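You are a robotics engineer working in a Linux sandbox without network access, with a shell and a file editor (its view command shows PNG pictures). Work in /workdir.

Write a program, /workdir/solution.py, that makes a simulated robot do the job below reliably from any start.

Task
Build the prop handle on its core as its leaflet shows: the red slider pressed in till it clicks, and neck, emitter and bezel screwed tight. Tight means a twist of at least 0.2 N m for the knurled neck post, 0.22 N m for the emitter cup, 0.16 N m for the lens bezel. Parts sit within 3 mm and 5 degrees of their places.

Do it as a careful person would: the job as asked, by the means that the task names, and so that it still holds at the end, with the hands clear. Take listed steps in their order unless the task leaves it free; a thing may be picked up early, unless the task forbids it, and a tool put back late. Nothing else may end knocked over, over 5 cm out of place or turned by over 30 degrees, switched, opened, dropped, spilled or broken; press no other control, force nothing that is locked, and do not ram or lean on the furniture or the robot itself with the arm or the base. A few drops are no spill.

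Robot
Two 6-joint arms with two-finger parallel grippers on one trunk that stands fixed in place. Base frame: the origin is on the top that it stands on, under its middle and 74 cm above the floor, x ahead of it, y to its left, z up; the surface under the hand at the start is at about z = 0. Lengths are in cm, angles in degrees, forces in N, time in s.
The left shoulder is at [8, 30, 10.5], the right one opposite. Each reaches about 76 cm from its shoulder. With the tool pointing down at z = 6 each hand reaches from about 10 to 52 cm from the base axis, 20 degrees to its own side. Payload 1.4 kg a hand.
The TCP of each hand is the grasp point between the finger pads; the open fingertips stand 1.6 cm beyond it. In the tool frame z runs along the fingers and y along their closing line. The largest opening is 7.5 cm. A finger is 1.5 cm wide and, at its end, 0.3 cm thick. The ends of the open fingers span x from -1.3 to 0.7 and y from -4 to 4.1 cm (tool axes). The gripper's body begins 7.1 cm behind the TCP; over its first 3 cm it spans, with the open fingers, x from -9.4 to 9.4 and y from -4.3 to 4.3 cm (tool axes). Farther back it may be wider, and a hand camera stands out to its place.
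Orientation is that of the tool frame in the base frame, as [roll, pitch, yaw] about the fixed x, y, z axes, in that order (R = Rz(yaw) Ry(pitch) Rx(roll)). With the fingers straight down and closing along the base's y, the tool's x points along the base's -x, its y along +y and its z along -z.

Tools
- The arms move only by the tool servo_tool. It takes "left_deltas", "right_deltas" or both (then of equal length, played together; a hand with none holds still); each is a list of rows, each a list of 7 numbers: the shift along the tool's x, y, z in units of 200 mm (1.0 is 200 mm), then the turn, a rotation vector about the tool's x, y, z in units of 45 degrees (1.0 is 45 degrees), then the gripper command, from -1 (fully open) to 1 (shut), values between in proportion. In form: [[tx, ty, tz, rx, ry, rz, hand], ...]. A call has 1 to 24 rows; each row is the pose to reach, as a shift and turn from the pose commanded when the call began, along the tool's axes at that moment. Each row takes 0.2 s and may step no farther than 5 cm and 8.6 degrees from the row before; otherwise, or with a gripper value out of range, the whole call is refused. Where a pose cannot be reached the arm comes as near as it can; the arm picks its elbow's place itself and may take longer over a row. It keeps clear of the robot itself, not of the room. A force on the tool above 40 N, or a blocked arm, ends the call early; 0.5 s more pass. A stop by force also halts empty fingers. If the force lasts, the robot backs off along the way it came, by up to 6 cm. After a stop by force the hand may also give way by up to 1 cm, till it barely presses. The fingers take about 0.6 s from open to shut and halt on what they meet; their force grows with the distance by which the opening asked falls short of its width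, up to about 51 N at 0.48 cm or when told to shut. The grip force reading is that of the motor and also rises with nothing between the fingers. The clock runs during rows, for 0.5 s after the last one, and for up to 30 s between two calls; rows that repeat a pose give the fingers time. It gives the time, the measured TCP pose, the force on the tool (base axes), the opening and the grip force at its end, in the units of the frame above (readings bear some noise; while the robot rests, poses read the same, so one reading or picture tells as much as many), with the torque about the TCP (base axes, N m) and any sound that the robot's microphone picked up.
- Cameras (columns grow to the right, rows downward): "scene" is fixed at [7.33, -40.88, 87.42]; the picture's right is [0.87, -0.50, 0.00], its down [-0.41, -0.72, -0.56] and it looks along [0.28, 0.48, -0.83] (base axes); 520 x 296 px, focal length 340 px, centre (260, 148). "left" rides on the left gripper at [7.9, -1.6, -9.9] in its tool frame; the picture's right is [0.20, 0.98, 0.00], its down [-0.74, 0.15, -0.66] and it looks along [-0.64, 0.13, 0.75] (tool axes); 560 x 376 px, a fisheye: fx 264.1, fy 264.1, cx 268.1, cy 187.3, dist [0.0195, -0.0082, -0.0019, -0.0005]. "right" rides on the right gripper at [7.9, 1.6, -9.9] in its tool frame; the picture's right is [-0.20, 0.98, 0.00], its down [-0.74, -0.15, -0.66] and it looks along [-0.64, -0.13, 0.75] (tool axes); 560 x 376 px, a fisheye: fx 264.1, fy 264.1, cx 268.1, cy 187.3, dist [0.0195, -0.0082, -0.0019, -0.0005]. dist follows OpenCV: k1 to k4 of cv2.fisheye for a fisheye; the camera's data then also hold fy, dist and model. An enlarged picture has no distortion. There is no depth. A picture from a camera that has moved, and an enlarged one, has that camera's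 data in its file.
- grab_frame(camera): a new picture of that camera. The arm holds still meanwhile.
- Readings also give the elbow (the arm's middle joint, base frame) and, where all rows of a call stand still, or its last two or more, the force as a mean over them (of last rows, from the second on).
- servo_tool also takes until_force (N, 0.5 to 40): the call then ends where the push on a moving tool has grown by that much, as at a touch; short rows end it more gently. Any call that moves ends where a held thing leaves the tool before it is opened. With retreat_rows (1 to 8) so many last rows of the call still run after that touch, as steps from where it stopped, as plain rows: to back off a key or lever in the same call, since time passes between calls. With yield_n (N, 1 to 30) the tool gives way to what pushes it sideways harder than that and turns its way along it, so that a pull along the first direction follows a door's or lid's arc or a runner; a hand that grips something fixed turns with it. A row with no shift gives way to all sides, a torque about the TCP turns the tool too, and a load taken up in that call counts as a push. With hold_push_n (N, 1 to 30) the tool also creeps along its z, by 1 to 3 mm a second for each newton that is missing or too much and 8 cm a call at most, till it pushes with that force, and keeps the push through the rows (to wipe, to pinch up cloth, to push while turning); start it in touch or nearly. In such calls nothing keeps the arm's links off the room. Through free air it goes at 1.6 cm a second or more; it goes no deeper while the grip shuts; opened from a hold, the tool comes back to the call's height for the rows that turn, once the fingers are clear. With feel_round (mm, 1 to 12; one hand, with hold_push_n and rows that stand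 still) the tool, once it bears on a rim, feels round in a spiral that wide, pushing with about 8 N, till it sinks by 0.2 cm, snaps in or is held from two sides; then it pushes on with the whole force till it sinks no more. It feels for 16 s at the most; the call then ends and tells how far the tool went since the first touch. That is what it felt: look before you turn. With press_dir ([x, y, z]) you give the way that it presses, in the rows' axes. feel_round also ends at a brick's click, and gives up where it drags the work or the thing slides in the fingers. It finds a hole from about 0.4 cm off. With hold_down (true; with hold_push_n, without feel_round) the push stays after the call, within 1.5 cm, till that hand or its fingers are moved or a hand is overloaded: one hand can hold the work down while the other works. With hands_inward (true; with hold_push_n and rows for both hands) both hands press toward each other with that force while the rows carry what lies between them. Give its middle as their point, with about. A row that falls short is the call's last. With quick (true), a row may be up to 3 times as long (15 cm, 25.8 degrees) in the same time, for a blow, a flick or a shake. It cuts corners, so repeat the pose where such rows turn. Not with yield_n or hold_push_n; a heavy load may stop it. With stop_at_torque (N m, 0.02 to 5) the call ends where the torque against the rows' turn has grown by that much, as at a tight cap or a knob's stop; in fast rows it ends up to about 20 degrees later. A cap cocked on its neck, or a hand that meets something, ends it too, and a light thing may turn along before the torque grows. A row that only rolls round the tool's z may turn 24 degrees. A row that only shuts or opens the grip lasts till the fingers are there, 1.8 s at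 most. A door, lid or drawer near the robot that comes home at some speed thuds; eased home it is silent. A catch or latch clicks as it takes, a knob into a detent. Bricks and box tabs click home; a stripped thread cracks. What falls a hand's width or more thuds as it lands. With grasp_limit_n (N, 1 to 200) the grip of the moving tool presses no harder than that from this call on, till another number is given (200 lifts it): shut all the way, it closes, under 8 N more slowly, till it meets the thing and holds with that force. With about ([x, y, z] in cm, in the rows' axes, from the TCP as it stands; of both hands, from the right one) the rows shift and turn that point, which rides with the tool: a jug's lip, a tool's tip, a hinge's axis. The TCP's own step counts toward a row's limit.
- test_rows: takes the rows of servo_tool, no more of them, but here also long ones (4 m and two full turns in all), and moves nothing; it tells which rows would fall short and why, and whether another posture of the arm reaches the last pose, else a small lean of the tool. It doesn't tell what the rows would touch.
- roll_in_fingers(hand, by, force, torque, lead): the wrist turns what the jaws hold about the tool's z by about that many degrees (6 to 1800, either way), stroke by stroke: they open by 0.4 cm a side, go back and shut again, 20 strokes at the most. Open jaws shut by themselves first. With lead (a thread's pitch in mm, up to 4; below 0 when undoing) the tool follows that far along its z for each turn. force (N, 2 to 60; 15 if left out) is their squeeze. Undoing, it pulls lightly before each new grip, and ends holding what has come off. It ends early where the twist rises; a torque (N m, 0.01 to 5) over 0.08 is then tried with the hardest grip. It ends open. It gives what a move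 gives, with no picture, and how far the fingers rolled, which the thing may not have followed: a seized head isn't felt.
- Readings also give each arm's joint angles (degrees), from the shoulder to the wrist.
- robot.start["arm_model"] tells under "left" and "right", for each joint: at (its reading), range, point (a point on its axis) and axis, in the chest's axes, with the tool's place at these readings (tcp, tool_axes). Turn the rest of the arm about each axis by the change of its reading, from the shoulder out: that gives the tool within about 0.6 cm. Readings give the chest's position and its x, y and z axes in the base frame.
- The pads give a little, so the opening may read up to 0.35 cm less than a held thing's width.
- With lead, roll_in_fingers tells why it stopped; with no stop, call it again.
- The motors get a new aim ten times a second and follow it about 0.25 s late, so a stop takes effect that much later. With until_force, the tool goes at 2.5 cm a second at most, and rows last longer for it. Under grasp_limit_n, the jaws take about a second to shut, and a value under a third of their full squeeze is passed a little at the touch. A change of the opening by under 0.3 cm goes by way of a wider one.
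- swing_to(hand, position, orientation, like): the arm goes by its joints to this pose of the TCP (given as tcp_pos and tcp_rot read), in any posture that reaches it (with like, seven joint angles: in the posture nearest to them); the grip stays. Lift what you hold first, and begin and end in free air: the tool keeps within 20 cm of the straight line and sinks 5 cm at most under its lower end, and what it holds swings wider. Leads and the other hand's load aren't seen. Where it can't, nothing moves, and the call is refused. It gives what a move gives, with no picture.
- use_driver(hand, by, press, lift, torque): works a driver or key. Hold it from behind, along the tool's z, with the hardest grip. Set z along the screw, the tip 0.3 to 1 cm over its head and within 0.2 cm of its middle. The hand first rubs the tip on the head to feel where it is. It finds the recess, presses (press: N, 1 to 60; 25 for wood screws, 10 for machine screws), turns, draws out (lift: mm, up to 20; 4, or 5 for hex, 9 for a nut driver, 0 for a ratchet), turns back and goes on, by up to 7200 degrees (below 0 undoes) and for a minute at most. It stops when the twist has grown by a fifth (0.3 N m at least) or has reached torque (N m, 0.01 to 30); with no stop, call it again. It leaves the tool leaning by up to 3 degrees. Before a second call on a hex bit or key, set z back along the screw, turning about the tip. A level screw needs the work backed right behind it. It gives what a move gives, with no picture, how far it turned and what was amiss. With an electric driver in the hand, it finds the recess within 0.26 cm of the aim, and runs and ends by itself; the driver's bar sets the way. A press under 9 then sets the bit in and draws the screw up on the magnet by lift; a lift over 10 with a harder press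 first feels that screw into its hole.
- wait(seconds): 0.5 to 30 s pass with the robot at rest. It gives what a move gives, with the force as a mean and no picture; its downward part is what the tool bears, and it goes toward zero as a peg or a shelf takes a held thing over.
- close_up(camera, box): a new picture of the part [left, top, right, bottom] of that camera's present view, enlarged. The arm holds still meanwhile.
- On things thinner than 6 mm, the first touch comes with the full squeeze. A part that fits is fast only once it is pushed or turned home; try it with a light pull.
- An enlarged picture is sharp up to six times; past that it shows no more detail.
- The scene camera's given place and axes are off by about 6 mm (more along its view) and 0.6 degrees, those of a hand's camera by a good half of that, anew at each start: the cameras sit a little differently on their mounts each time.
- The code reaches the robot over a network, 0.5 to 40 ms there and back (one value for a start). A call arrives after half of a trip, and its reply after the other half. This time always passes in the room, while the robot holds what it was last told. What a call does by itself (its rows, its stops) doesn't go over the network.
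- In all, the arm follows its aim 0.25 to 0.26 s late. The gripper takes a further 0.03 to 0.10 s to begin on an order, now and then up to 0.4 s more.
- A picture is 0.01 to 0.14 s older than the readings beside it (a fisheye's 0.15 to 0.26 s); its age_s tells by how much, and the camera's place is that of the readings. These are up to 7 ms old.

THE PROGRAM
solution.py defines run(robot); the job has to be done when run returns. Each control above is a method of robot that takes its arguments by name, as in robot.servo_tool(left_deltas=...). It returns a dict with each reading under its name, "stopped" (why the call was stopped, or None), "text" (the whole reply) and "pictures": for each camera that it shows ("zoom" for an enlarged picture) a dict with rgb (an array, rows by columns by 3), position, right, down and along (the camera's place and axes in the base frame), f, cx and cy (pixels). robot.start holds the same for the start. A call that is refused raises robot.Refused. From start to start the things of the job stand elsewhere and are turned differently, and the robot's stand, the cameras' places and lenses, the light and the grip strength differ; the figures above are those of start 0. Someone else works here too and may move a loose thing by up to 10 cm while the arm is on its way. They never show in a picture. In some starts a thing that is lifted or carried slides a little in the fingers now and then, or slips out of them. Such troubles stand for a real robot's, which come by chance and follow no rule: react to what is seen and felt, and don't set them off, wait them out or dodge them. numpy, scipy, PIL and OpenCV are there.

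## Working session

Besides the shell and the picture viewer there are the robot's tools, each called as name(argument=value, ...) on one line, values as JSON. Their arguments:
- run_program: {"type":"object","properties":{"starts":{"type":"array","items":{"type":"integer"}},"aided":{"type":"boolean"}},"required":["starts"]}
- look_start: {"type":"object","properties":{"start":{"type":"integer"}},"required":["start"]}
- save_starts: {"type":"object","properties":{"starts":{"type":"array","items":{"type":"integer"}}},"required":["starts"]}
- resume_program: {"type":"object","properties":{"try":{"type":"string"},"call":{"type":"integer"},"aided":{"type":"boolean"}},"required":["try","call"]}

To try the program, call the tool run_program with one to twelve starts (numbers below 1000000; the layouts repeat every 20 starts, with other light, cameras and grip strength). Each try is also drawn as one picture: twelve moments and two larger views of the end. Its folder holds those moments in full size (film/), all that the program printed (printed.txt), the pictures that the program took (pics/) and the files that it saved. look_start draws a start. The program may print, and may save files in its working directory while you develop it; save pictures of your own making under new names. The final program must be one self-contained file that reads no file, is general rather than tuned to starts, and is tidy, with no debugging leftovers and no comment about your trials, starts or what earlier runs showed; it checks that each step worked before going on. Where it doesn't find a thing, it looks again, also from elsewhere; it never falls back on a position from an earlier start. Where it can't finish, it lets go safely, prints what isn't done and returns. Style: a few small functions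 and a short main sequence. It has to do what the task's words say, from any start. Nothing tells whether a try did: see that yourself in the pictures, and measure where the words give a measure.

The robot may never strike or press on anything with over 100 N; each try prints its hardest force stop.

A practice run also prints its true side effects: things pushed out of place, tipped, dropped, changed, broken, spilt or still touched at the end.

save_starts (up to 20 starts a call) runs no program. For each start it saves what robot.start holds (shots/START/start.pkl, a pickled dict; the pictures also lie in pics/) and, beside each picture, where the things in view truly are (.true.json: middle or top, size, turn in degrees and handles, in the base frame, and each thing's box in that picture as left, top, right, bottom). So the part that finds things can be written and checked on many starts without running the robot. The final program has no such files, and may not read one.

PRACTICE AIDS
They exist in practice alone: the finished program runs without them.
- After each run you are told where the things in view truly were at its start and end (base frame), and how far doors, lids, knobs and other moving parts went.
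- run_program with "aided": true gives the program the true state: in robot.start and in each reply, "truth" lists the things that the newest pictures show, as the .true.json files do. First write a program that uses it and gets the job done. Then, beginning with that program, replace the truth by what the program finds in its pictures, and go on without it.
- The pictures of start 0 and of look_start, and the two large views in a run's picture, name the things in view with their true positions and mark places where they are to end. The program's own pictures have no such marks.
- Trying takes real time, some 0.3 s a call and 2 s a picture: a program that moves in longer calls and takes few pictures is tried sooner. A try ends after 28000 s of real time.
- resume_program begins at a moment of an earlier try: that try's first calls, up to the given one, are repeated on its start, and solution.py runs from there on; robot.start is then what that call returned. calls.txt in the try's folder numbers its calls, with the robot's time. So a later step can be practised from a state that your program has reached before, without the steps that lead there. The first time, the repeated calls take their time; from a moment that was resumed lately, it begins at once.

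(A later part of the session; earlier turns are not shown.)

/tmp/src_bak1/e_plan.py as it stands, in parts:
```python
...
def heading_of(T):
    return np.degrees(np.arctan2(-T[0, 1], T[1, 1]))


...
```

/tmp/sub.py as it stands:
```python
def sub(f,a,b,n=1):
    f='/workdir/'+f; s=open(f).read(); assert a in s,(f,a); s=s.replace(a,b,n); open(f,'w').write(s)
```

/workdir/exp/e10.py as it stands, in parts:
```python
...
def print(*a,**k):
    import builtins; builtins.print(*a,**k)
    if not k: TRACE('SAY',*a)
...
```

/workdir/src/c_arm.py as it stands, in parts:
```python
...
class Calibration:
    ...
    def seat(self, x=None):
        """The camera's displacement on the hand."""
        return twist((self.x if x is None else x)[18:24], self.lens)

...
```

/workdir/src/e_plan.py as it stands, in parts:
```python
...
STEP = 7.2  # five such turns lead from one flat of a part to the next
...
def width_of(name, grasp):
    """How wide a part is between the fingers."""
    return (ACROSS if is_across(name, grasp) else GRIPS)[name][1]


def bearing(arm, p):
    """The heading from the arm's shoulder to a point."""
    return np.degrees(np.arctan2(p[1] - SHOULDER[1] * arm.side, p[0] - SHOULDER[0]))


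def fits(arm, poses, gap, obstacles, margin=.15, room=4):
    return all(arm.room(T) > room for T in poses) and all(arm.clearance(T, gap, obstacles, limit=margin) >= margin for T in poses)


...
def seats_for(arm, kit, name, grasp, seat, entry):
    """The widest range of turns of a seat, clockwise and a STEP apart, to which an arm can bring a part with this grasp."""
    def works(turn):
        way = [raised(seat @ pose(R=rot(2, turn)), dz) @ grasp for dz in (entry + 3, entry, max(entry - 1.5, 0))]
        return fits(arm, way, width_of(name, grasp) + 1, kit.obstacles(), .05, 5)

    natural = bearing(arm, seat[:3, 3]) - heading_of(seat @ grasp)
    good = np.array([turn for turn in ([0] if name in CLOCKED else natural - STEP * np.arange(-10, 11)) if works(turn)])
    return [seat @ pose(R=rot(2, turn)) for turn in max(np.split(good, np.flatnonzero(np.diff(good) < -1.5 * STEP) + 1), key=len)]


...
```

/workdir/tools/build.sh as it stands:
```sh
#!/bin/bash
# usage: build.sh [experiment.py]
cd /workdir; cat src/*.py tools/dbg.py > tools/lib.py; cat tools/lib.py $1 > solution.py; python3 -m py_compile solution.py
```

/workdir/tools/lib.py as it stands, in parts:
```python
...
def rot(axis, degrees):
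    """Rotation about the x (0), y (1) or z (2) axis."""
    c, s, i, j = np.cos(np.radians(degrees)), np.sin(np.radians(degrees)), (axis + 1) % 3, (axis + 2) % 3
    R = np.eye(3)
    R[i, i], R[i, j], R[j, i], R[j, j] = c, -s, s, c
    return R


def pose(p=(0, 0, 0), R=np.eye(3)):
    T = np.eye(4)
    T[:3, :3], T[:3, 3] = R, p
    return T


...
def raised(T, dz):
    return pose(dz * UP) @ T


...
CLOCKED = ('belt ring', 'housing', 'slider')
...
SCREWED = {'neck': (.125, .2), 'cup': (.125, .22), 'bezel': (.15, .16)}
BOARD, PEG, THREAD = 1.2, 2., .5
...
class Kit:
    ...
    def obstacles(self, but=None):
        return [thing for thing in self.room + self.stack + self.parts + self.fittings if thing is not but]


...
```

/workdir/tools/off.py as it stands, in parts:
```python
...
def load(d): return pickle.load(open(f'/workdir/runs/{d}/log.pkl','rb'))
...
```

```bash
cd /workdir && sed -n 230,450p src/f_job.py; cat tools/plan.py; cat /tmp/t3.py; cat tools/kk.py; cat tools/show.py; nproc; ls runs | tail -5; ls runs/031 runs/031/*
```

```text
        raise Trouble(f'the {arm.name} arm finds no place to watch from')

    def bring(self, name, seat, entry):
        """Takes a part and holds it over the stack. Gives the arm, and the seats to which it can turn the part."""
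        part = next(part for part in self.kit.parts if part.name == name)
        arm, grasp, seats = self.choose(part, seat, entry)
        work = [raised(seats[len(seats) // 2], dz) @ grasp for dz in (entry, entry + 4, max(entry - 9, 0))]
        self.make_way(arm, work)
        self.pick(arm, part, grasp)
        self.travel(arm, raised(seats[len(seats) // 2], entry + 3) @ inv(arm.load.T), rest=0)
        self.watch(self.other(arm), seat[:3, 3] + entry * UP, work)
        return arm, seats

    def measure(self, arm, point, doubt):
        """Sees from both hands how the held part lies to the stack, and corrects its pose in the hand."""
        held, axes, blockers = arm.load.at(arm.T @ arm.load.T), np.kron(np.eye(2), arm.T[:3, :3]), self.hands()
        x, C = np.zeros(6), axes @ spread(np.array([1, .4, 1]) * doubt, np.array([3, 10, 3]) * doubt) @ axes.T
        if held.name != 'slider' and not is_across(held.name, inv(arm.load.T)):
            C[5, 5] += np.radians(10 * doubt) ** 2
        origin, seen = apply(arm.T, PAD * UP), 0
        for eye in (arm, self.other(arm)):
            view, moved = eye.look(point, 3.4), held.at(twist(x, origin) @ held.T)
            anchor = eye.register(view, self.kit.stack, blockers + [moved], enough=.3, doubt=.1)
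            noise, sight = spread(.02, .5), unit(point - view.eye)
            noise[:3, :3] += .25 ** 2 * np.outer(sight, sight)
            fit = Fit([view], [moved], origin, C + noise, blockers + self.kit.stack)
            if anchor and fit.score > .3:
                x, C = fit.update(x, C, np.eye(6), noise)
                seen += 1
        arm.load = held.at(inv(arm.T) @ twist(x, origin) @ held.T)
        return seen

    def align(self, arm, goal, doubt=.3):
        """Holds the part at a goal near the stack, as both cameras see it."""
        for _ in range(5):
            arm.rest()
            self.check_grip(arm)
            before = arm.T @ arm.load.T
            seen = self.measure(arm, before[:3, 3] + .3 * UP, doubt)
            change, doubt = twist_between(before, arm.T @ arm.load.T), .15 if seen == 2 else .5
            arm.settle(goal @ inv(arm.load.T))
            if seen == 2 and np.linalg.norm(change[:3]) < .15 and np.degrees(np.linalg.norm(change[3:])) < 2:
                return

    def height(self, arm, seat):
        return (arm.T @ arm.load.T)[2, 3] - seat[2, 3]

    def lead_down(self, arm, seat, entry, depth, slack):
        """Lowers the held part from entry to depth cm over its seat. Where it meets something, it is aligned anew."""
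        for attempt in range(7):
            arm.follow([raised(seat, entry + .6) @ inv(arm.load.T)], step=.8, rest=1)
            aim = pose(rot(2, 90 * attempt) @ (.12 * (attempt > 1), 0, 0)) @ seat
            self.align(arm, raised(aim, entry + .3))
            for dz, step in ((max(entry - 1.6, depth), .2), (depth, .5)):
                if arm.follow([raised(aim, dz) @ inv(arm.load.T)], step=step, until_force=5 + attempt, free=False)['stopped'] or dz == depth:
                    break
            self.check_grip(arm)
            if self.height(arm, seat) < depth + slack:
                return
            entry = min(entry, self.height(arm, seat))
        raise Trouble(f'the {arm.load.name} does not go on')

    def eyes(self, arm, point):
        """The arms as they stand, and then as they see a point from elsewhere."""
        yield from (arm, self.other(arm))
        for eye in (arm, self.other(arm)):
            try:
                eye.watching = None
                self.watch(eye, point, [self.other(eye).T])
                yield eye
            except Trouble:
                continue

    def check_seat(self, arm, done=True):
        """Makes sure that the topmost part sits as it should. If not, it is struck off the stack and waits where it is seen."""
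        *rest, part = self.kit.stack
        sightings = []
        for eye in self.eyes(arm, part.middle):
            view = eye.look(part.middle, 4.5)
            eye.register(view, rest + [self.kit.holder], self.hands() + [part], enough=.3, doubt=.1)
            seen, fit = refit(view, part, [.06, .06, .15], [.5, .5, 10 if part.name in CLOCKED else .1], self.hands() + rest)
            if fit.score > .35 and done and abs(fit.x[2]) < .25 and abs(np.degrees(fit.x[5])) < 3.5:
                part.T = part.T @ pose(R=rotv(fit.x[5] * UP))
                return
            sightings.append((fit.score, seen))
        self.kit.stack.pop()
        score, seen = max(sightings, key=lambda sighting: sighting[0])
        if score > .45:
            self.kit.parts.insert(0, seen)
        raise Trouble(f'the {part.name} does not sit on the stack as it should')

    def leave(self, arm, seat):
        """Leaves the held part at its seat."""
        self.kit.stack.append(arm.load.at(seat))
        self.let_go(arm)
        self.check_seat(arm)

    # ------------------------------------------------------------ the three ways to mount a part

    def slip_on(self, arm, seats, entry):
        """Lowers a part on to the stack, as far as the hand can go."""
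        seat, lowest = seats[len(seats) // 2], entry
        while lowest > .05 and fits(arm, [raised(seat, max(lowest - .2, .05)) @ inv(arm.load.T)], arm.gap + .3, self.kit.obstacles(), .1):
            lowest = max(lowest - .2, .05)
        self.lead_down(arm, seat, entry, lowest, .3)
        self.leave(arm, seat)

    def press_in(self, arm, seats, entry):
        """Leads a part into its slot and presses it till it clicks."""
        arm.clicked = False
        self.lead_down(arm, seats[0], entry, .1, .9)
        for force in (1.5, 3, 4.5, 6):
            if not arm.clicked:
                arm.press(raised(seats[0], .1) @ inv(arm.load.T), force)
        arm.press(seats[0] @ inv(arm.load.T), 0)
        if not arm.clicked:
            raise Trouble(f'the {arm.load.name} has not clicked')
        self.caught = True
        self.leave(arm, seats[0])

    def screw_on(self, arm, seats, entry):
        """Screws a part on, stroke by stroke, till it is tight."""
        seats = seats[len(seats) // 2 - 5:][:11]
        self.lead_down(arm, seats[5], entry, THREAD - .1, .3)
        (pitch, tight), grasp, height = SCREWED[arm.load.name], inv(arm.load.T), self.height(arm, seats[0])
        self.make_way(arm, [T @ grasp for T in seats[::2]])
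        self.caught, opening, stroke, drag = True, arm.gap + 1, seats[5:], []
        for _ in range(50):
            heights = height - .1 - pitch * np.arange(len(stroke)) * STEP / 360
            if arm.follow([raised(T, dz) @ grasp for T, dz in zip(stroke, heights)][1:], turn=8, free=False, stop_at_torque=tight)['stopped']:
                if self.tighten(arm, seats, grasp, opening, np.median(drag or 0) + 1.6 * tight):
                    return self.leave(arm, seats[0])
            drag.append(arm.moment[2])
            height, stroke = max(heights[-1] + .1, 0), seats
            self.regrip(arm, [raised(T, height) @ grasp for T in seats], opening)
        raise Trouble(f'the {arm.load.name} does not get tight')

    def regrip(self, arm, stroke, opening):
        """Opens the fingers, goes back to the beginning of a stroke and grips again."""
        arm.grip(opening)
        arm.follow([T for T in stroke[:0:-1] if wrapped(heading_of(T) - heading_of(arm.T)) > 3] + stroke[:1], turn=8, rest=1)
        arm.grip(0)
        self.check_grip(arm)

    def tighten(self, arm, seats, grasp, opening, torque):
        """Turns on in small steps till the twist, read at rest, has come to torque."""
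        self.regrip(arm, [T @ grasp for T in seats], opening)
        twists = [0.]
        for turn in np.arange(4, STEP * (len(seats) - 1), 4):
            arm.follow([seats[0] @ pose(R=rot(2, -turn)) @ grasp], free=False, rest=3)
            twists.append(arm.moment[2])
            if np.mean(twists[-2:]) > torque:
                break
        arm.follow([arm.T], free=False)
        return np.mean(twists[-2:]) > torque

    # ------------------------------------------------------------ mishaps

    def empty_hand(self, seat, entry):
        """Lets a part go that is on the stack or lost, and puts any other down."""
        arm = self.worker
        if arm.load:
            offset = (arm.T @ arm.load.T - seat)[:3, 3]
            if self.caught or arm.gap < .3 or np.hypot(*offset[:2]) < 1 and offset[2] < entry - .3:
                self.let_go(arm)
            else:
                arm.follow([raised(arm.T, 2)], step=1)
                self.set_down(arm)

    def recover(self, name, seat, entry):
        """Empties the hand and finds the part again. Tells whether it has slid down to its seat by itself."""
        self.empty_hand(seat, entry)
        near, simple = apply(self.worker.T, PAD * UP), name not in (*SCREWED, 'slider')
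        if name in self.kit.missing() and np.linalg.norm((near - seat[:3, 3])[:2]) < 6:
            self.kit.stack.append(Body(name, SHAPES[name], raised(seat, 0 if simple else THREAD)))
            try:
                self.check_seat(self.worker, done=simple)
                return True
            except Trouble:
                pass
        self.search(near)
        return False

    def mount(self, name, height):
        """Mounts the next part, with its foot at this height. After a mishap it clears up and tries again."""
        (seat, entry), self.caught = self.kit.seat(name, height), False
        work = self.press_in if name == 'slider' else self.screw_on if name in SCREWED else self.slip_on
        for self.mishaps in range(10):
            try:
                if self.mishaps and self.recover(name, seat, entry):
                    return
                if not any(part.name == name for part in self.kit.parts):
                    raise Trouble(f'the {name} is not to be seen')
                return work(*self.bring(name, seat, entry), entry)
            except Trouble as trouble:
                print(f'Mishap: {trouble}.')
                if self.caught:
                    break
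        self.empty_hand(seat, entry)
        raise Trouble(f'the {name} could not be mounted')


def run(robot):
    shop, to_do = Workshop(robot), list(LEAFLET)
    try:
        shop.survey()
        while to_do:
            shop.mount(*to_do[0])
            to_do.pop(0)
        print('The handle is built.')
    except Trouble as trouble:
        print(f'Stopped: {trouble}. Not mounted: {", ".join(name for name, _ in to_do)}.')
    for arm in shop.arms:
        try:
            shop.park(arm)
        except Trouble as trouble:
            print(f'Not parked: {trouble}.')
import sys; sys.path.insert(0,'tools')
from off import *
from kk import KK
class R: pass
for s in (0,1,2,3,6,9,13):
    r=R(); r.start=pickle.load(open(f'shots/{s}/start.pkl','rb'))
    w=Workshop(r); w.kit=Kit(np.array(KK[s])); out=[]; lib.TRACE=lambda *a:None; t=time.time(); w.rearrange=lambda p:None
    for name,z in LEAFLET[:17]:
        part=next(p for p in w.kit.parts if p.name==name); seat,entry=w.kit.seat(name,z)
        try:
            arm,g,o=w.choose(part,seat,entry); d=o[len(o)//2]
            out.append(f'{name[:4]} {arm.name[0]} {heading_of(part.T@g):.0f}/{180-angle(g[:3,2],UP):.0f}>{heading_of(d@g):.0f}[{len(o)}]')
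        except Trouble as e: out.append(name+' FAIL')
        w.kit.parts.remove(part); w.kit.stack.append(part.at(seat))
    print(s,round(time.time()-t,1),'; '.join(out))
import sys; sys.path.insert(0,'/workdir/tools')
from off import *; from kk import KK
class R: pass
r=R(); r.start=pickle.load(open('/workdir/shots/0/start.pkl','rb'))
for K in sorted(set(KK.values())):
    w=Workshop(r); w.kit=kit=Kit(np.array(K)); kit.parts=[]
    for name,z in LEAFLET[:19]: kit.stack.append(Body(name,SHAPES[name],kit.seat(name,z)[0]))
    seat,entry=kit.seat('bezel',25.2); out=[]
    for arm in w.arms:
        out.append(arm.name[0]+str([len(seats_for(arm,kit,'bezel',gripping('bezel',0,l),seat,entry)) for l in (35,40,45,50,55,60,65)]))
    print(K,entry,out)
KK={0: (34.3, 4.0), 1: (34.3, 9.0), 2: (29.3, -6.0), 3: (29.3, 4.0), 4: (34.3, 4.0), 5: (34.3, 4.0), 6: (29.3, -1.0), 7: (34.3, 4.0), 8: (29.3, -1.0), 9: (34.3, -1.0), 10: (34.3, 4.0), 11: (34.3, 4.0), 12: (34.3, 9.0), 13: (34.3, 14.0), 14: (34.3, 4.0), 15: (34.3, 4.0), 16: (34.3, -1.0), 17: (34.3, 4.0), 18: (34.3, 9.0), 19: (34.3, -1.0)}
import sys,re; sys.path.insert(0,'/workdir/tools')
from off import *
d=sys.argv[1]; ims=[]
for n in sys.argv[2:]:
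    dd,n=(n.split(':') if ':' in n else (d,n)); ims.append(cv2.resize(cv2.imread(f'/workdir/runs/{dd}/fits/{int(n):03d}.jpg')[...,::-1],(400,400),interpolation=cv2.INTER_AREA))
sheet(ims,cols=4)
2
030_start28
031_start44
031_start46
031_start49
031_start53ls: cannot access 'runs/031': No such file or directory
ls: cannot access 'runs/031/*': No such file or directory
```

```bash
cd /workdir && export OMP_NUM_THREADS=1 OPENBLAS_NUM_THREADS=1; ls runs/031_start44 runs/031_start44/ck 2>/dev/null | head -30; cat runs/031_start44/printed.txt; grep -n "MOUNT\|TIGHT\|TRUTH" runs/031_start44/trace.txt | cut -c1-330; cat tools/off.py
```

```text
runs/031_start44:
calls.txt
film
film.png
fits
pics
printed.txt
rec
solution.py
trace.txt
Mishap: no grasp fits the bezel as it lay.
Mishap: no grasp fits the bezel as it lay.
Mishap: no grasp fits the bezel as it lay.
Mishap: no grasp fits the bezel as it lay.
Mishap: no grasp fits the bezel as it lay.
Mishap: there is no place to put the bezel down.
Mishap: there is no place to put the bezel down.
Mishap: there is no place to put the bezel down.
Mishap: there is no place to put the bezel down.
Mishap: there is no place to put the bezel down.
Stopped: there is no place to put the bezel down. Not mounted: bezel.
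65:[40] MOUNT belt ring 90.7
108:[68] MOUNT collar 150.1
153:[99] MOUNT leather ring 191.9
198:[130] MOUNT brass spacer 236.1
245:[163] MOUNT leather ring 283.7
292:[196] MOUNT brass spacer 326.3
324:[217] MOUNT leather ring 359.4
363:[242] MOUNT brass spacer 394.6
397:[265] MOUNT leather ring 427.6
432:[289] MOUNT housing 461.4
472:[316] MOUNT slider 512.0
518:[347] TRUTH [('belt ring', [33.4, 3.1, 3.8], -91.0, 0), ('switch housing', [32.8, 4.0, 15.0], -89.0, 0)]
519:[347] MOUNT copper ring 561.4
567:[379] MOUNT neck 618.3
695:[494] TIGHT True 0.3550000000000001
701:[498] TRUTH [('belt ring', [33.4, 3.1, 3.8], -93.0, 0), ('switch housing', [32.8, 4.0, 15.1], -95.0, 0)]
702:[498] MOUNT small fin 820.7
756:[534] MOUNT medium fin 865.7
808:[569] MOUNT large fin 912.7
850:[597] MOUNT cup 953.5
974:[712] TIGHT True 0.402
980:[716] TRUTH [('belt ring', [33.4, 3.1, 3.8], -93.0, 0), ('switch housing', [32.8, 4.1, 15.1], -97.0, 0)]
981:[716] MOUNT lamp 1162.5
1040:[756] TRUTH [('belt ring', [33.4, 3.1, 3.8], -93.0, 0), ('switch housing', [32.8, 4.1, 15.1], -97.0, 0), ('lamp module', [33.5, 4.0, 25.6], 171.0, 0)]
1041:[756] MOUNT lens 1222.6
1088:[789] TRUTH [('belt ring', [33.4, 3.1, 3.8], -93.0, 0), ('switch housing', [32.8, 4.1, 15.1], -97.0, 0), ('green lens', [33.5, 4.0, 27.2], -59.0, 0)]
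1089:[789] MOUNT bezel 1280.5
import sys,glob; sys.path.insert(0,'/workdir/tools')
import lib; from lib import *; lib.OFFLINE=True
def fat(d):
    v=View.__new__(View); v.__dict__.update(d); v.rgb=cv2.imdecode(d['rgb'],1); v.tones=np.sqrt(v.rgb.astype(np.float32)/255+.02); v.gradients=v.slopes(v.tones,.8 if v.dist is not None else 1.2); return v
def load(d): return pickle.load(open(f'/workdir/runs/{d}/log.pkl','rb'))
def sheet(ims,out='/workdir/v/a.png',cols=3,size=None):
    h=max(i.shape[0] for i in ims); w=max(i.shape[1] for i in ims); rows=(len(ims)+cols-1)//cols; M=np.zeros((rows*h,cols*w,3),np.uint8)
    for k,im in enumerate(ims): M[k//cols*h:k//cols*h+im.shape[0],k%cols*w:k%cols*w+im.shape[1]]=im
    if size: M=cv2.resize(M,None,fx=size/M.shape[1],fy=size/M.shape[1],interpolation=cv2.INTER_AREA)
    cv2.imwrite(out,M[...,::-1])
def flip(im): return im[::-1,::-1].copy()
def bright(im,g=.6): return (255*(im/255.)**g).astype(np.uint8)
```

View /workdir/start0/pics/000_scene.png

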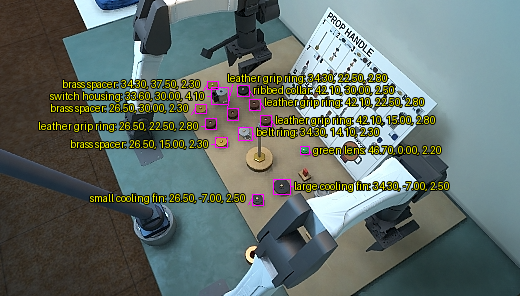

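```bash
cd /workdir && export OMP_NUM_THREADS=1 OPENBLAS_NUM_THREADS=1; cp -r src /tmp/src_bak3; cat /tmp/sub.py; tools/build.sh exp/e10.py; time python3 /tmp/t3.py; time python3 tools/plan.py; ls v | head -50; sed -n 560,700p runs/031_start44/trace.txt | cut -c1-220 | grep -v "^\[[0-9]*\] fit" | awk 'NR<40 || NR>105'
```

```text
def sub(f,a,b,n=1):
    f='/workdir/'+f; s=open(f).read(); assert a in s,(f,a); s=s.replace(a,b,n); open(f,'w').write(s)
(29.3, -6.0) 3.0500000000000007 ['l[0, 0, 5, 9, 11, 13, 15]', 'r[0, 3, 9, 11, 13, 13, 15]']
(29.3, -1.0) 3.0500000000000007 ['l[0, 0, 7, 11, 13, 13, 15]', 'r[0, 0, 7, 11, 13, 13, 15]']
(29.3, 4.0) 3.0500000000000007 ['l[0, 1, 9, 11, 13, 13, 15]', 'r[0, 0, 7, 11, 13, 13, 15]']
(34.3, -1.0) 3.0500000000000007 ['l[0, 0, 5, 9, 13, 13, 15]', 'r[0, 0, 7, 11, 13, 13, 15]']
(34.3, 4.0) 3.0500000000000007 ['l[0, 0, 7, 11, 13, 13, 15]', 'r[0, 0, 0, 9, 11, 13, 15]']
(34.3, 9.0) 3.0500000000000007 ['l[0, 1, 9, 11, 13, 13, 15]', 'r[0, 0, 0, 0, 7, 11, 13]']
(34.3, 14.0) 3.0500000000000007 ['l[0, 3, 9, 11, 13, 13, 13]', 'r[0, 0, 0, 0, 0, 7, 11]']
0 3.1 belt l -54/40>-54[1]; coll l -18/40>-43[17]; leat l -54/40>-43[15]; bras l 18/40>-43[17]; leat l -18/40>-43[15]; bras l -54/40>-43[17]; leat l -18/40>-43[15]; bras l -54/40>-43[17]; leat l -18/40>-43[15]; hous l -18/40>-18[1]; slid r 90/40>90[1]; copp r 54/40>15[6]; neck r 18/40>51[13]; smal r 54/40>51[9]; medi r 18/40>51[9]; larg r 54/40>51[9]; cup r 18/45>51[11]
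1 4.1 belt l -54/40>-54[1]; coll l 18/40>-37[17]; leat l 18/40>-37[15]; bras l 18/40>-37[17]; leat l -18/40>-37[15]; bras l 54/40>-37[17]; leat l -18/40>-37[15]; bras l -54/40>-37[17]; leat l -18/40>-37[15]; hous l -18/40>-18[1]; slid r 90/40>90[1]; copp r 54/40>19[4]; neck r 18/40>55[11]; smal r 54/45>55[9]; medi r 18/45>55[9]; larg l -54/40>-37[13]; cup l -54/40>-37[11]
2 3.5 belt l -54/40>-54[1]; coll l -18/40>-58[15]; leat l -18/40>-58[15]; bras l 18/40>-58[15]; leat l -54/40>-58[15]; bras l 18/40>-58[15]; leat l -54/40>-58[15]; bras l -54/40>-58[15]; leat l -18/40>-58[15]; hous l -18/40>-18[1]; slid r -0/40>-0[1]; copp r -90/35>18[7]; neck r -18/40>47[15]; smal r 90/40>47[13]; medi r -18/40>47[13]; larg r 18/40>47[13]; cup r 18/40>47[11]
3 4.1 belt l -54/40>-54[1]; coll l -18/40>-49[17]; leat l -90/40>-49[15]; bras l 18/40>-49[17]; leat l -18/40>-49[15]; bras l -90/30>-49[13]; leat l -18/40>-49[15]; bras l -90/40>-49[17]; leat l -18/40>-49[15]; hous l -90/35>-90[1]; slid r 90/40>90[1]; copp r 90/40>21[5]; neck r 18/40>57[15]; smal r 54/35>57[7]; medi r 18/40>57[11]; larg r 54/40>57[11]; cup r 18/45>57[13]
6 3.8 belt l -54/40>-54[1]; coll l -18/40>-54[15]; leat l -90/40>-54[15]; bras l 18/40>-54[17]; leat l -18/40>-54[15]; bras l 54/40>-54[17]; leat l -18/40>-54[15]; bras l -18/40>-54[17]; leat l -18/40>-54[15]; hous l -90/40>-90[1]; slid r -0/40>-0[1]; copp r 90/35>16[6]; neck r 18/40>52[15]; smal r 18/40>52[13]; medi r 18/40>52[13]; larg r 54/40>52[13]; cup r 18/40>52[11]
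9 3.5 belt l -54/40>-54[1]; coll l -18/40>-48[15]; leat l -54/40>-48[15]; bras l 18/40>-48[15]; leat l -18/40>-48[15]; bras l 18/40>-48[15]; leat l -18/40>-48[15]; bras l -54/40>-48[15]; leat l -18/40>-48[15]; hous l -18/40>-18[1]; slid r -0/40>-0[1]; copp r -18/40>18[7]; neck r 18/40>47[15]; smal r 54/40>47[11]; medi r 18/40>47[11]; larg r 18/40>47[11]; cup r 18/45>47[13]
13 5.9 belt l -54/40>-54[1]; coll l 18/40>-30[17]; leat l 54/40>-30[15]; bras l 18/40>-30[17]; leat l -18/40>-30[15]; bras l 54/40>-30[17]; leat l 18/40>-30[15]; bras l 18/40>-30[17]; leat l 18/40>-30[15]; hous l 18/40>18[1]; slid l -0/40>-0[1]; copp l -54/40>-8[10]; neck l -54/40>-30[15]; smal l -54/40>-30[13]; medi l -54/40>-30[13]; larg l -54/40>-30[13]; cup l -54/40>-30[11]
a.png
b.png
leaflet.png
[376] servo_tool r 9 {'until_force': 5} t 615.4 p [32.7, 4.75, 19.57] F [0.1, 0.2, 0.3] M [0.01, -0.01, -0.05] gap 3.25 57.2 |  
[376] DOWN copper ring [ 0.04 -0.04  0.57] (np.float64(1.8500000000000014), np.float64(0.4500000000000017), 0.3)
[377] servo_tool r 1  t 616.4 p [32.75, 4.75, 19.57] F [0.8, 1.1, 0.6] M [-0.04, 0.01, 0.0] gap 4.46 0.1 |  
[378] servo_tool r 7  t 618.3 p [28.46, 3.84, 22.09] F [0.1, -0.1, -1.1] M [-0.06, 0.02, 0.02] gap 4.46 0.0 |  
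[379] SEAT copper ring -39.4 ([33.5, 4.0, 17.5], -129.0, 0)
[379] MOUNT neck 618.3
[379] CHOOSE neck right heading 18 lean 40 cpu 0.2
[379] PICK neck right [ 34.86 -14.71   4.9 ] tilt 0 heading 18 slant 40 lean 40
[380] servo_tool r 24  t 625.8 p [34.8, -11.14, 16.77] F [0.0, 0.8, 0.4] M [-0.03, 0.05, -0.01] gap 4.21 0.1 |  
[381] servo_tool r 10  t 628.4 p [33.73, -14.6, 9.31] F [0.3, 0.4, -0.1] M [0.0, 0.0, 0.0] gap 4.21 0.1 |  
[381] TRAVEL right [ 34.19 -14.93   8.69] 18 cpu 1.2
[384] servo_tool r 3  t 630.6 p [33.79, -14.48, 6.51] F [-0.8, -0.5, 0.3] M [0.0, 0.0, 0.01] gap 4.21 0.0 |  
[385] servo_tool r 4 {'until_force': 8} t 632.0 p [33.66, -14.26, 5.17] F [-0.2, 0.0, 0.5] M [0.05, -0.02, -0.05] gap 4.21 0.1 |  
[386] servo_tool r 2  t 632.9 p [33.56, -14.29, 5.15] F [0.4, 0.1, -1.1] M [0.0, 0.04, 0.03] gap 4.21 0.0 |  
[387] servo_tool r 1 {'grasp_limit_n': 200} t 634.3 p [33.57, -14.31, 5.22] F [0.6, -0.4, 0.3] M [0.03, -0.02, 0.01] gap 2.56 57.4 |  
[388] servo_tool r 4  t 635.6 p [33.51, -14.41, 6.91] F [0.2, -0.7, -0.8] M [-0.04, -0.01, 0.0] gap 2.56 58.6 |  
[389] servo_tool r 2  t 636.6 p [33.16, -14.36, 11.04] F [-1.0, -0.1, -2.6] M [-0.01, -0.03, 0.0] gap 2.56 57.9 |  
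[390] servo_tool r 24  t 642.2 p [33.21, 3.58, 25.05] F [-1.0, -0.9, -2.6] M [0.0, -0.06, -0.02] gap 2.56 58.3 |  
[391] servo_tool r 1  t 642.9 p [32.93, 4.25, 25.32] F [-1.4, -1.9, -2.6] M [0.03, 0.03, 0.0] gap 2.56 58.3 |  
[391] TRAVEL right [33.58  3.58 24.71] 50 cpu 0.2
[392] servo_tool l 24  t 648.4 p [23.2, 13.14, 28.47] F [0.7, 0.3, 0.7] M [0.0, -0.01, -0.01] gap 7.45 0.0 |  
[392] TRAVEL left [23.34 13.16 29.05] -40 cpu 0.2
[393] servo_tool r 5  t 650.0 p [32.7, 4.45, 22.83] F [0.4, 1.2, 0.2] M [-0.01, -0.02, 0.01] gap 2.56 57.7 |  
[394] servo_tool r 2  t 650.9 p [32.69, 4.44, 22.84] F [1.9, 0.0, -1.1] M [0.0, 0.0, -0.01] gap 2.56 58.0 |  
[396] MEASURE neck seen 2 change [-0.05 -0.11  0.17] [-0.12 -0.19 -0.05] at [-0.08 -0.15 19.68] tilt 0.5 
[397] servo_tool r 2  t 653.0 p [32.78, 4.53, 22.5] F [0.1, 0.2, -0.7] M [-0.03, 0.02, 0.02] gap 2.56 57.5 |  
[398] servo_tool r 2  t 654.0 p [32.78, 4.53, 22.5] F [1.0, -0.1, 0.0] M [0.01, 0.0, -0.01] gap 2.56 57.2 |  
[400] MEASURE neck seen 2 change [-0.01 -0.    0.01] [-0.06  0.07 -0.02] at [-0.   -0.06 19.35] tilt 0.5 
[401] servo_tool r 2  t 656.0 p [32.78, 4.55, 22.51] F [0.8, 1.5, -0.8] M [-0.03, 0.0, 0.01] gap 2.56 57.4 |  
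[402] servo_tool r 6 {'until_force': 5} t 657.8 p [32.8, 4.54, 21.61] F [1.8, 0.2, 1.4] M [-0.1, 0.15, 0.01] gap 2.56 58.2 |  
[402] DOWN neck [ 0.02 -0.04  0.55] (np.float64(1.1500000000000021), 0.4, 0.3)
[403] servo_tool r 5 {'stop_at_torque': 0.2} t 659.4 p [32.34, 4.89, 21.63] F [-0.3, -2.1, -4.4] M [0.01, -0.07, -0.01] gap 2.56 58.0 |  
[404] servo_tool r 1  t 660.4 p [32.38, 4.98, 21.71] F [0.1, 1.0, 0.4] M [-0.01, -0.02, 0.0] gap 3.61 0.0 |  
[405] servo_tool r 11  t 663.1 p [33.32, 4.8, 21.65] F [-0.1, -0.6, -1.5] M [0.0, 0.01, -0.01] gap 3.61 0.0 |  
[406] servo_tool r 1  t 664.0 p [33.38, 4.79, 21.68] F [0.0, -0.8, -0.8] M [0.04, 0.04, -0.01] gap 2.58 57.9 |  
[407] servo_tool r 10 {'stop_at_torque': 0.2} t 666.5 p [32.85, 4.88, 21.87] F [-1.0, -1.8, 3.1] M [-0.19, 0.02, 0.02] gap 2.58 58.0 |  
[408] servo_tool r 1  t 667.5 p [32.67, 4.81, 21.5] F [-1.1, -1.2, -1.1] M [0.02, -0.06, 0.05] gap 3.56 0.1 |  
[409] servo_tool r 11  t 670.2 p [33.27, 4.57, 21.17] F [-1.9, -1.2, -1.2] M [-0.01, -0.02, 0.0] gap 3.56 0.0 |  
[410] servo_tool r 1  t 671.1 p [33.32, 4.58, 21.21] F [0.0, -0.4, -0.1] M [0.02, 0.03, -0.01] gap 2.56 58.1 |  
[477] servo_tool r 11  t 793.0 p [33.34, 4.58, 20.88] F [-0.1, 0.0, 0.3] M [0.04, 0.0, -0.02] gap 3.58 0.0 |  
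[478] servo_tool r 1  t 794.0 p [33.31, 4.67, 20.84] F [-0.6, -0.8, -0.6] M [0.04, 0.04, -0.02] gap 2.55 57.4 |  
[479] servo_tool r 10 {'stop_at_torque': 0.2} t 796.5 p [32.54, 4.91, 21.11] F [-0.1, -1.7, -0.5] M [-0.06, -0.03, 0.07] gap 2.55 57.9 |  
[480] servo_tool r 1  t 797.4 p [32.48, 4.87, 21.0] F [-0.4, -1.7, -1.0] M [0.04, 0.0, 0.04] gap 3.58 0.2 |  
[481] servo_tool r 11  t 800.2 p [33.27, 4.45, 20.84] F [-1.1, -1.2, -0.2] M [-0.01, -0.02, -0.01] gap 3.58 0.2 |  
[482] servo_tool r 1  t 801.1 p [33.32, 4.49, 20.84] F [0.1, 0.0, 0.2] M [0.0, 0.09, -0.01] gap 2.56 58.2 |  
[483] servo_tool r 10 {'stop_at_torque': 0.2} t 803.7 p [32.7, 4.72, 21.16] F [0.7, 1.5, 2.4] M [0.04, 0.04, -0.07] gap 2.56 58.7 | stopped in row 8 (right hand): the torque grew by the amount asked; the commanded pose i
[484] servo_tool r 1  t 804.6 p [32.71, 4.73, 21.07] F [0.3, 0.2, 1.4] M [-0.04, -0.01, 0.0] gap 3.57 0.1 |  
[485] servo_tool r 8  t 806.8 p [33.19, 4.53, 20.82] F [-0.9, -1.4, 0.0] M [0.0, 0.02, -0.02] gap 3.57 0.1 |  
[486] servo_tool r 1  t 807.7 p [33.23, 4.58, 20.82] F [1.0, 1.1, 2.3] M [-0.06, 0.08, -0.02] gap 2.55 58.1 |  
[487] servo_tool r 4  t 809.0 p [33.26, 4.6, 20.82] F [0.7, -0.5, 2.0] M [0.08, 0.09, 0.08] gap 2.55 57.7 |  
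[488] servo_tool r 4  t 810.4 p [33.26, 4.64, 20.87] F [1.4, 1.1, 0.7] M [0.07, -0.04, 0.15] gap 2.57 58.2 |  
[489] servo_tool r 4  t 811.7 p [33.15, 4.74, 20.92] F [2.3, 0.0, 0.9] M [0.04, 0.04, 0.19] gap 2.57 58.5 |  
[490] servo_tool r 4  t 813.0 p [33.07, 4.75, 20.96] F [1.5, 1.3, 1.9] M [0.01, 0.08, 0.22] gap 2.57 58.0 |  
[491] servo_tool r 4  t 814.4 p [33.06, 4.75, 20.98] F [2.3, -0.9, 1.4] M [0.09, -0.02, 0.3] gap 2.57 57.9 |  
[492] servo_tool r 4  t 815.7 p [33.03, 4.74, 21.0] F [0.3, -0.7, -0.3] M [0.05, 0.04, 0.37] gap 2.57 58.0 |  
[493] servo_tool r 4  t 817.0 p [32.98, 4.73, 21.03] F [0.6, -1.4, -1.4] M [0.07, -0.05, 0.38] gap 2.55 58.0 |  
[494] servo_tool r 1  t 817.8 p [33.05, 4.76, 21.01] F [-2.0, -1.5, -0.9] M [0.13, -0.03, 0.04] gap 2.55 58.1 |  
[494] TIGHT True 0.3550000000000001
[495] servo_tool r 1  t 818.7 p [33.0, 4.74, 20.9] F [0.7, 0.6, 1.1] M [0.0, -0.01, -0.03] gap 3.77 0.1 |  
[496] servo_tool r 7  t 820.7 p [30.87, 0.74, 23.12] F [-0.4, 0.2, -0.1] M [-0.01, 0.01, -0.01] gap 3.77 0.1 |  
[497] SEAT neck 68.6 
real	0m10.979s
user	0m10.277s
sys	0m0.172s

real	0m28.850s
user	0m28.593s
sys	0m0.132s
```

View /workdir/v/leaflet.png

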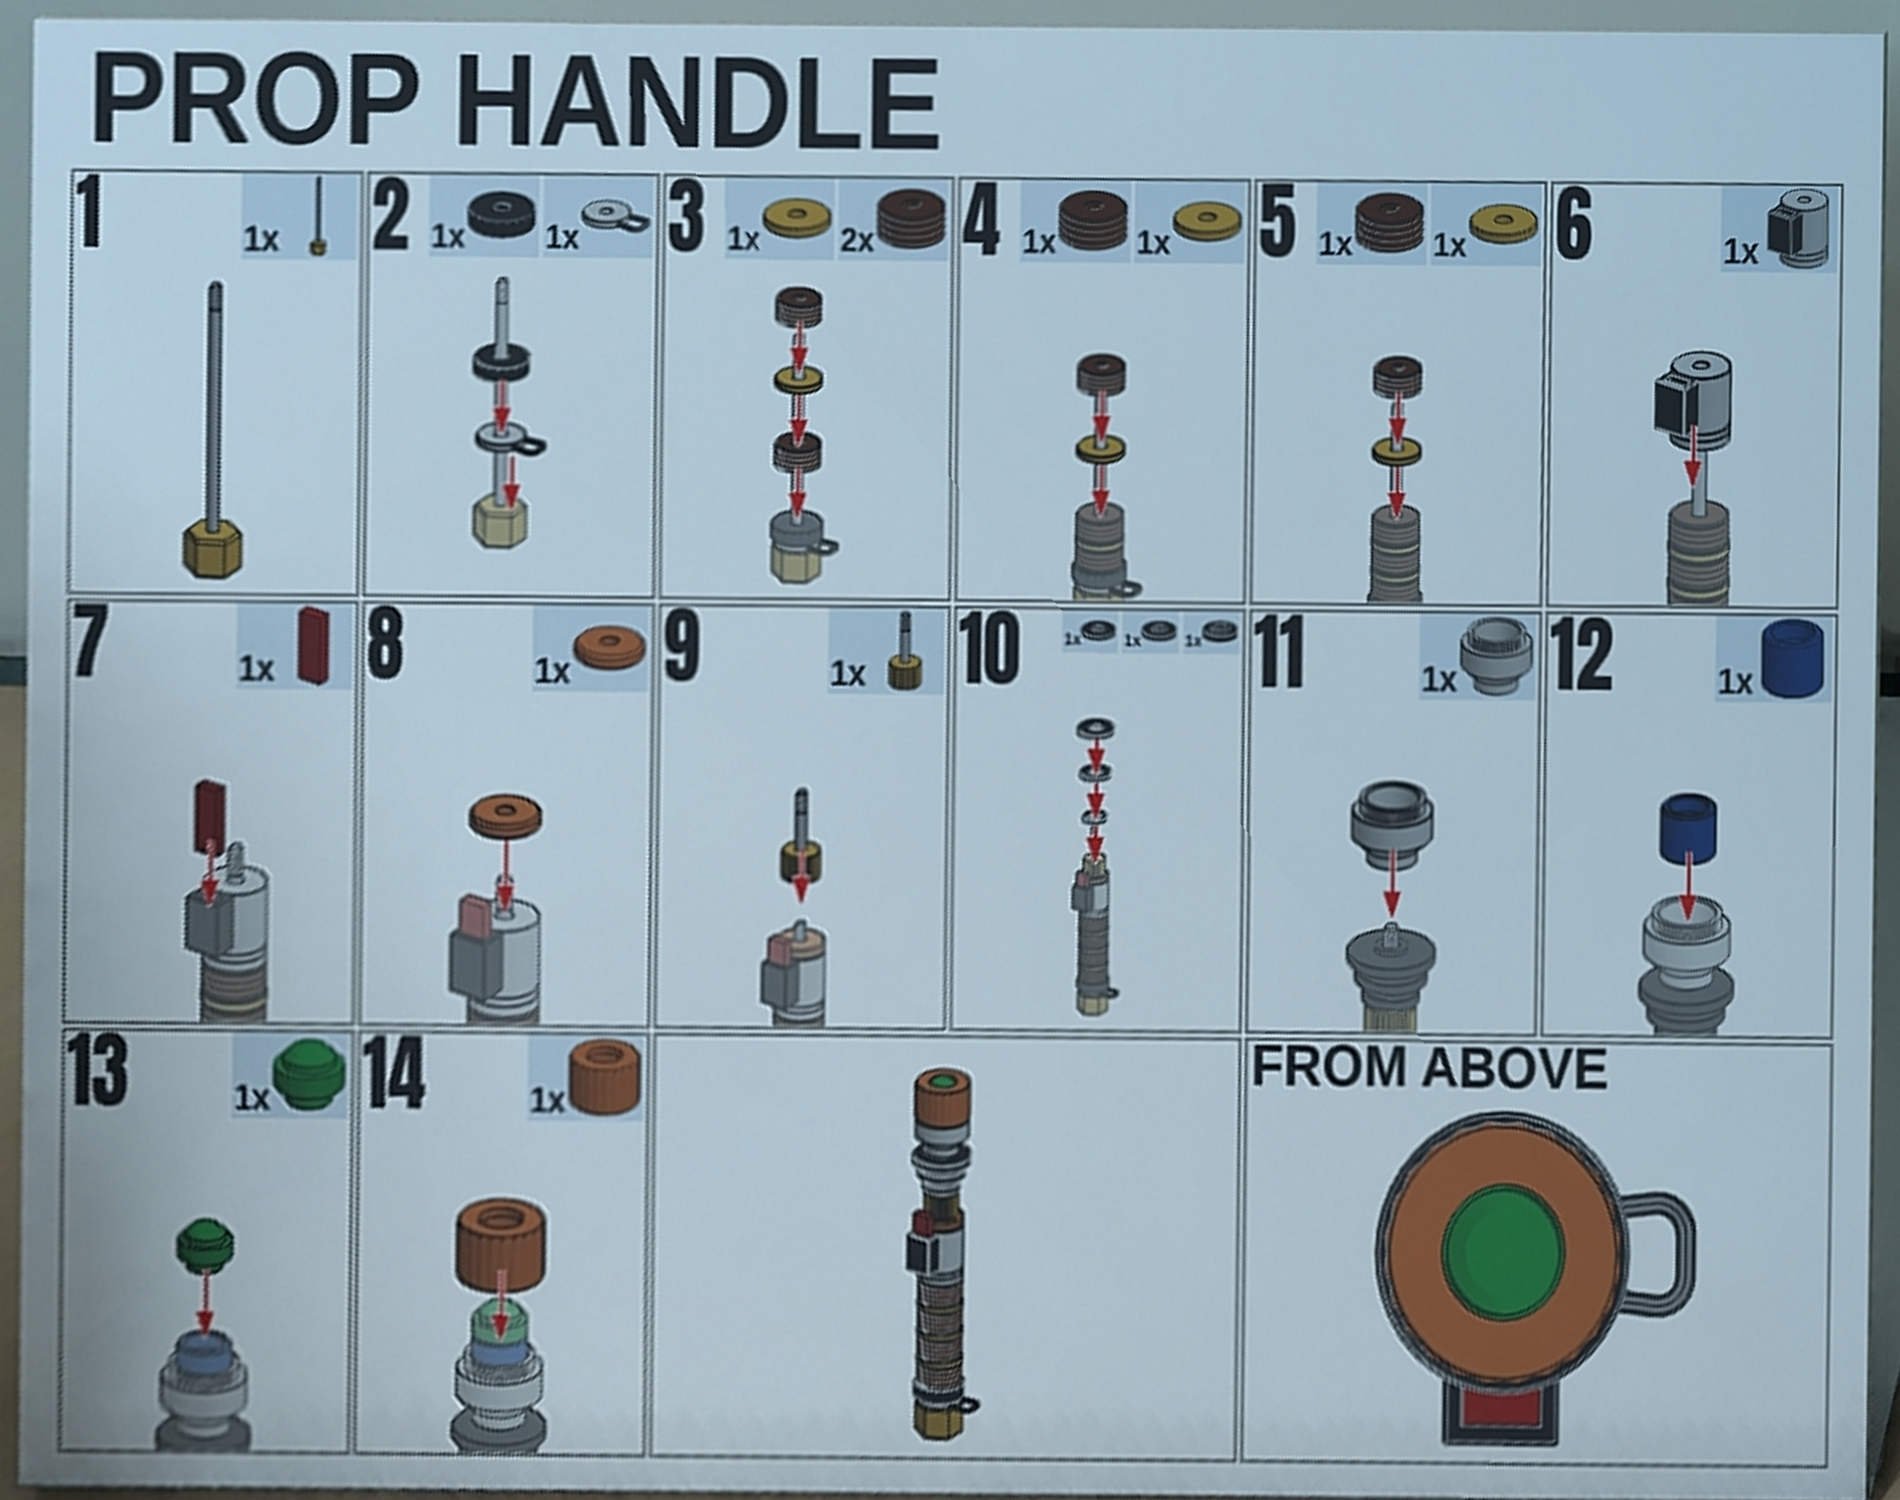

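```bash
cd /workdir && export OMP_NUM_THREADS=1 OPENBLAS_NUM_THREADS=1; cat > /tmp/e.py <<'EOF'
import sys; sys.path.insert(0,'/tmp')
from sub import sub
sub('src/e_plan.py','''    def works(turn):
        way = [raised(seat @ pose(R=rot(2, turn)), dz) @ grasp for dz in (entry + 3, entry, max(entry - 1.5, 0))]
        return fits(arm, way, width_of(name, grasp) + 1, kit.obstacles(), .05, 5)

    natural = bearing(arm, seat[:3, 3]) - heading_of(seat @ grasp)
    good = np.array([turn for turn in ([0] if name in CLOCKED else natural - STEP * np.arange(-10, 11)) if works(turn)])
    return [seat @ pose(R=rot(2, turn)) for turn in max(np.split(good, np.flatnonzero(np.diff(good) < -1.5 * STEP) + 1), key=len)]
''','''    def works(turn, heights):
        way = [raised(seat @ pose(R=rot(2, turn)), dz) @ grasp for dz in heights]
        return fits(arm, way, width_of(name, grasp) + 1, kit.obstacles(), .05, 5)

    natural, entering = bearing(arm, seat[:3, 3]) - heading_of(seat @ grasp), (entry + 2.5, entry, max(entry - 1.5, 0))
    turns = [0] if name in CLOCKED else natural - STEP * np.arange(-10, 11)
    good = np.array([turn for turn in turns if works(turn, (0, THREAD) if name in SCREWED else entering)])
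    good = max(np.split(good, np.flatnonzero(np.diff(good) < -1.5 * STEP) + 1), key=len)
    return [seat @ pose(R=rot(2, turn)) for turn in good] if len(good) and works(good[len(good) // 2], entering) else []
''')
EOF
python3 /tmp/e.py; tools/build.sh exp/e10.py; python3 /tmp/t3.py; for s in $(seq 0 19); do python3 - $s <<'EOF'
import json,sys,glob
s=sys.argv[1]; d={}
for f in glob.glob(f'/workdir/shots/{s}/**/*.true.json',recursive=True):
    t=json.load(open(f)); t=t['things'] if isinstance(t,dict) and 'things' in t else t
    for x in t:
        if any(k in x['name'] for k in ('bezel','lamp','green')): d[x['name']]=(x['centre'],x['tilt'])
print(s,d)
EOF
done
```

```text
(29.3, -6.0) 3.0500000000000007 ['l[0, 0, 13, 15, 15, 17, 17]', 'r[0, 11, 13, 15, 15, 15, 15]']
(29.3, -1.0) 3.0500000000000007 ['l[0, 0, 13, 15, 15, 17, 17]', 'r[0, 11, 13, 15, 15, 17, 17]']
(29.3, 4.0) 3.0500000000000007 ['l[0, 11, 13, 15, 15, 15, 17]', 'r[0, 0, 13, 15, 15, 17, 17]']
(34.3, -1.0) 3.0500000000000007 ['l[0, 0, 13, 15, 15, 17, 17]', 'r[0, 0, 13, 15, 15, 17, 17]']
(34.3, 4.0) 3.0500000000000007 ['l[0, 11, 13, 15, 15, 17, 17]', 'r[0, 0, 13, 13, 15, 17, 17]']
(34.3, 9.0) 3.0500000000000007 ['l[0, 11, 13, 15, 15, 15, 17]', 'r[0, 0, 0, 11, 13, 15, 17]']
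(34.3, 14.0) 3.0500000000000007 ['l[0, 11, 13, 15, 15, 15, 15]', 'r[0, 0, 0, 0, 0, 13, 15]']
0 {'lamp module': ([51.5, -21.6, 2.4], 0), 'green lens': ([46.7, 0.0, 2.2], 0)}
1 {'lamp module': ([47.7, -19.0, 2.4], 0), 'green lens': ([16.5, 9.0, 1.0], 0)}
2 {'lamp module': ([12.3, -0.2, 1.2], 0), 'green lens': ([18.6, -8.5, 2.2], 0)}
3 {'lamp module': ([14.0, -13.7, 1.2], 0), 'green lens': ([36.4, 5.7, 2.2], 0)}
4 {'lamp module': ([40.9, -29.2, 2.4], 0), 'green lens': ([39.8, 0.7, 2.2], 0)}
5 {'lamp module': ([35.0, -28.9, 2.4], 0), 'green lens': ([18.4, -19.1, 1.0], 0)}
6 {'lamp module': ([11.5, -18.0, 1.2], 0), 'green lens': ([12.2, -0.7, 1.0], 0)}
7 {'lamp module': ([23.5, 2.5, 2.4], 0), 'green lens': ([42.7, -32.9, 2.2], 0)}
8 {'lamp module': ([39.3, -34.9, 2.4], 0), 'green lens': ([41.5, -7.3, 2.2], 0)}
9 {'lamp module': ([34.3, -46.6, 1.3], 90), 'green lens': ([24.6, -36.7, 2.2], 0)}
10 {'lamp module': ([29.9, -13.4, 2.4], 0), 'green lens': ([33.4, -26.8, 2.2], 0)}
11 {'lamp module': ([28.8, -37.7, 2.4], 0), 'green lens': ([21.3, -13.7, 2.2], 0)}
12 {'lamp module': ([23.4, 13.4, 2.4], 0), 'green lens': ([21.4, -0.7, 2.2], 0)}
13 {'lamp module': ([47.4, -7.1, 2.4], 0), 'green lens': ([17.7, 9.6, 1.0], 0)}
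14 {'lamp module': ([40.7, 6.4, 2.4], 0), 'green lens': ([43.3, -32.7, 2.2], 0)}
15 {'lamp module': ([21.7, -16.4, 2.4], 0), 'green lens': ([32.2, -28.0, 2.2], 0)}
16 {'lamp module': ([24.9, 4.1, 2.4], 0), 'green lens': ([33.4, -41.7, 2.2], 0)}
17 {'lamp module': ([28.3, 3.2, 2.4], 0), 'green lens': ([49.6, -7.1, 2.2], 0)}
18 {'lamp module': ([19.2, 10.0, 1.2], 0), 'green lens': ([46.5, 3.1, 2.2], 0)}
19 {'lamp module': ([48.1, -25.2, 2.4], 0), 'green lens': ([44.7, -34.8, 2.2], 0)}
```

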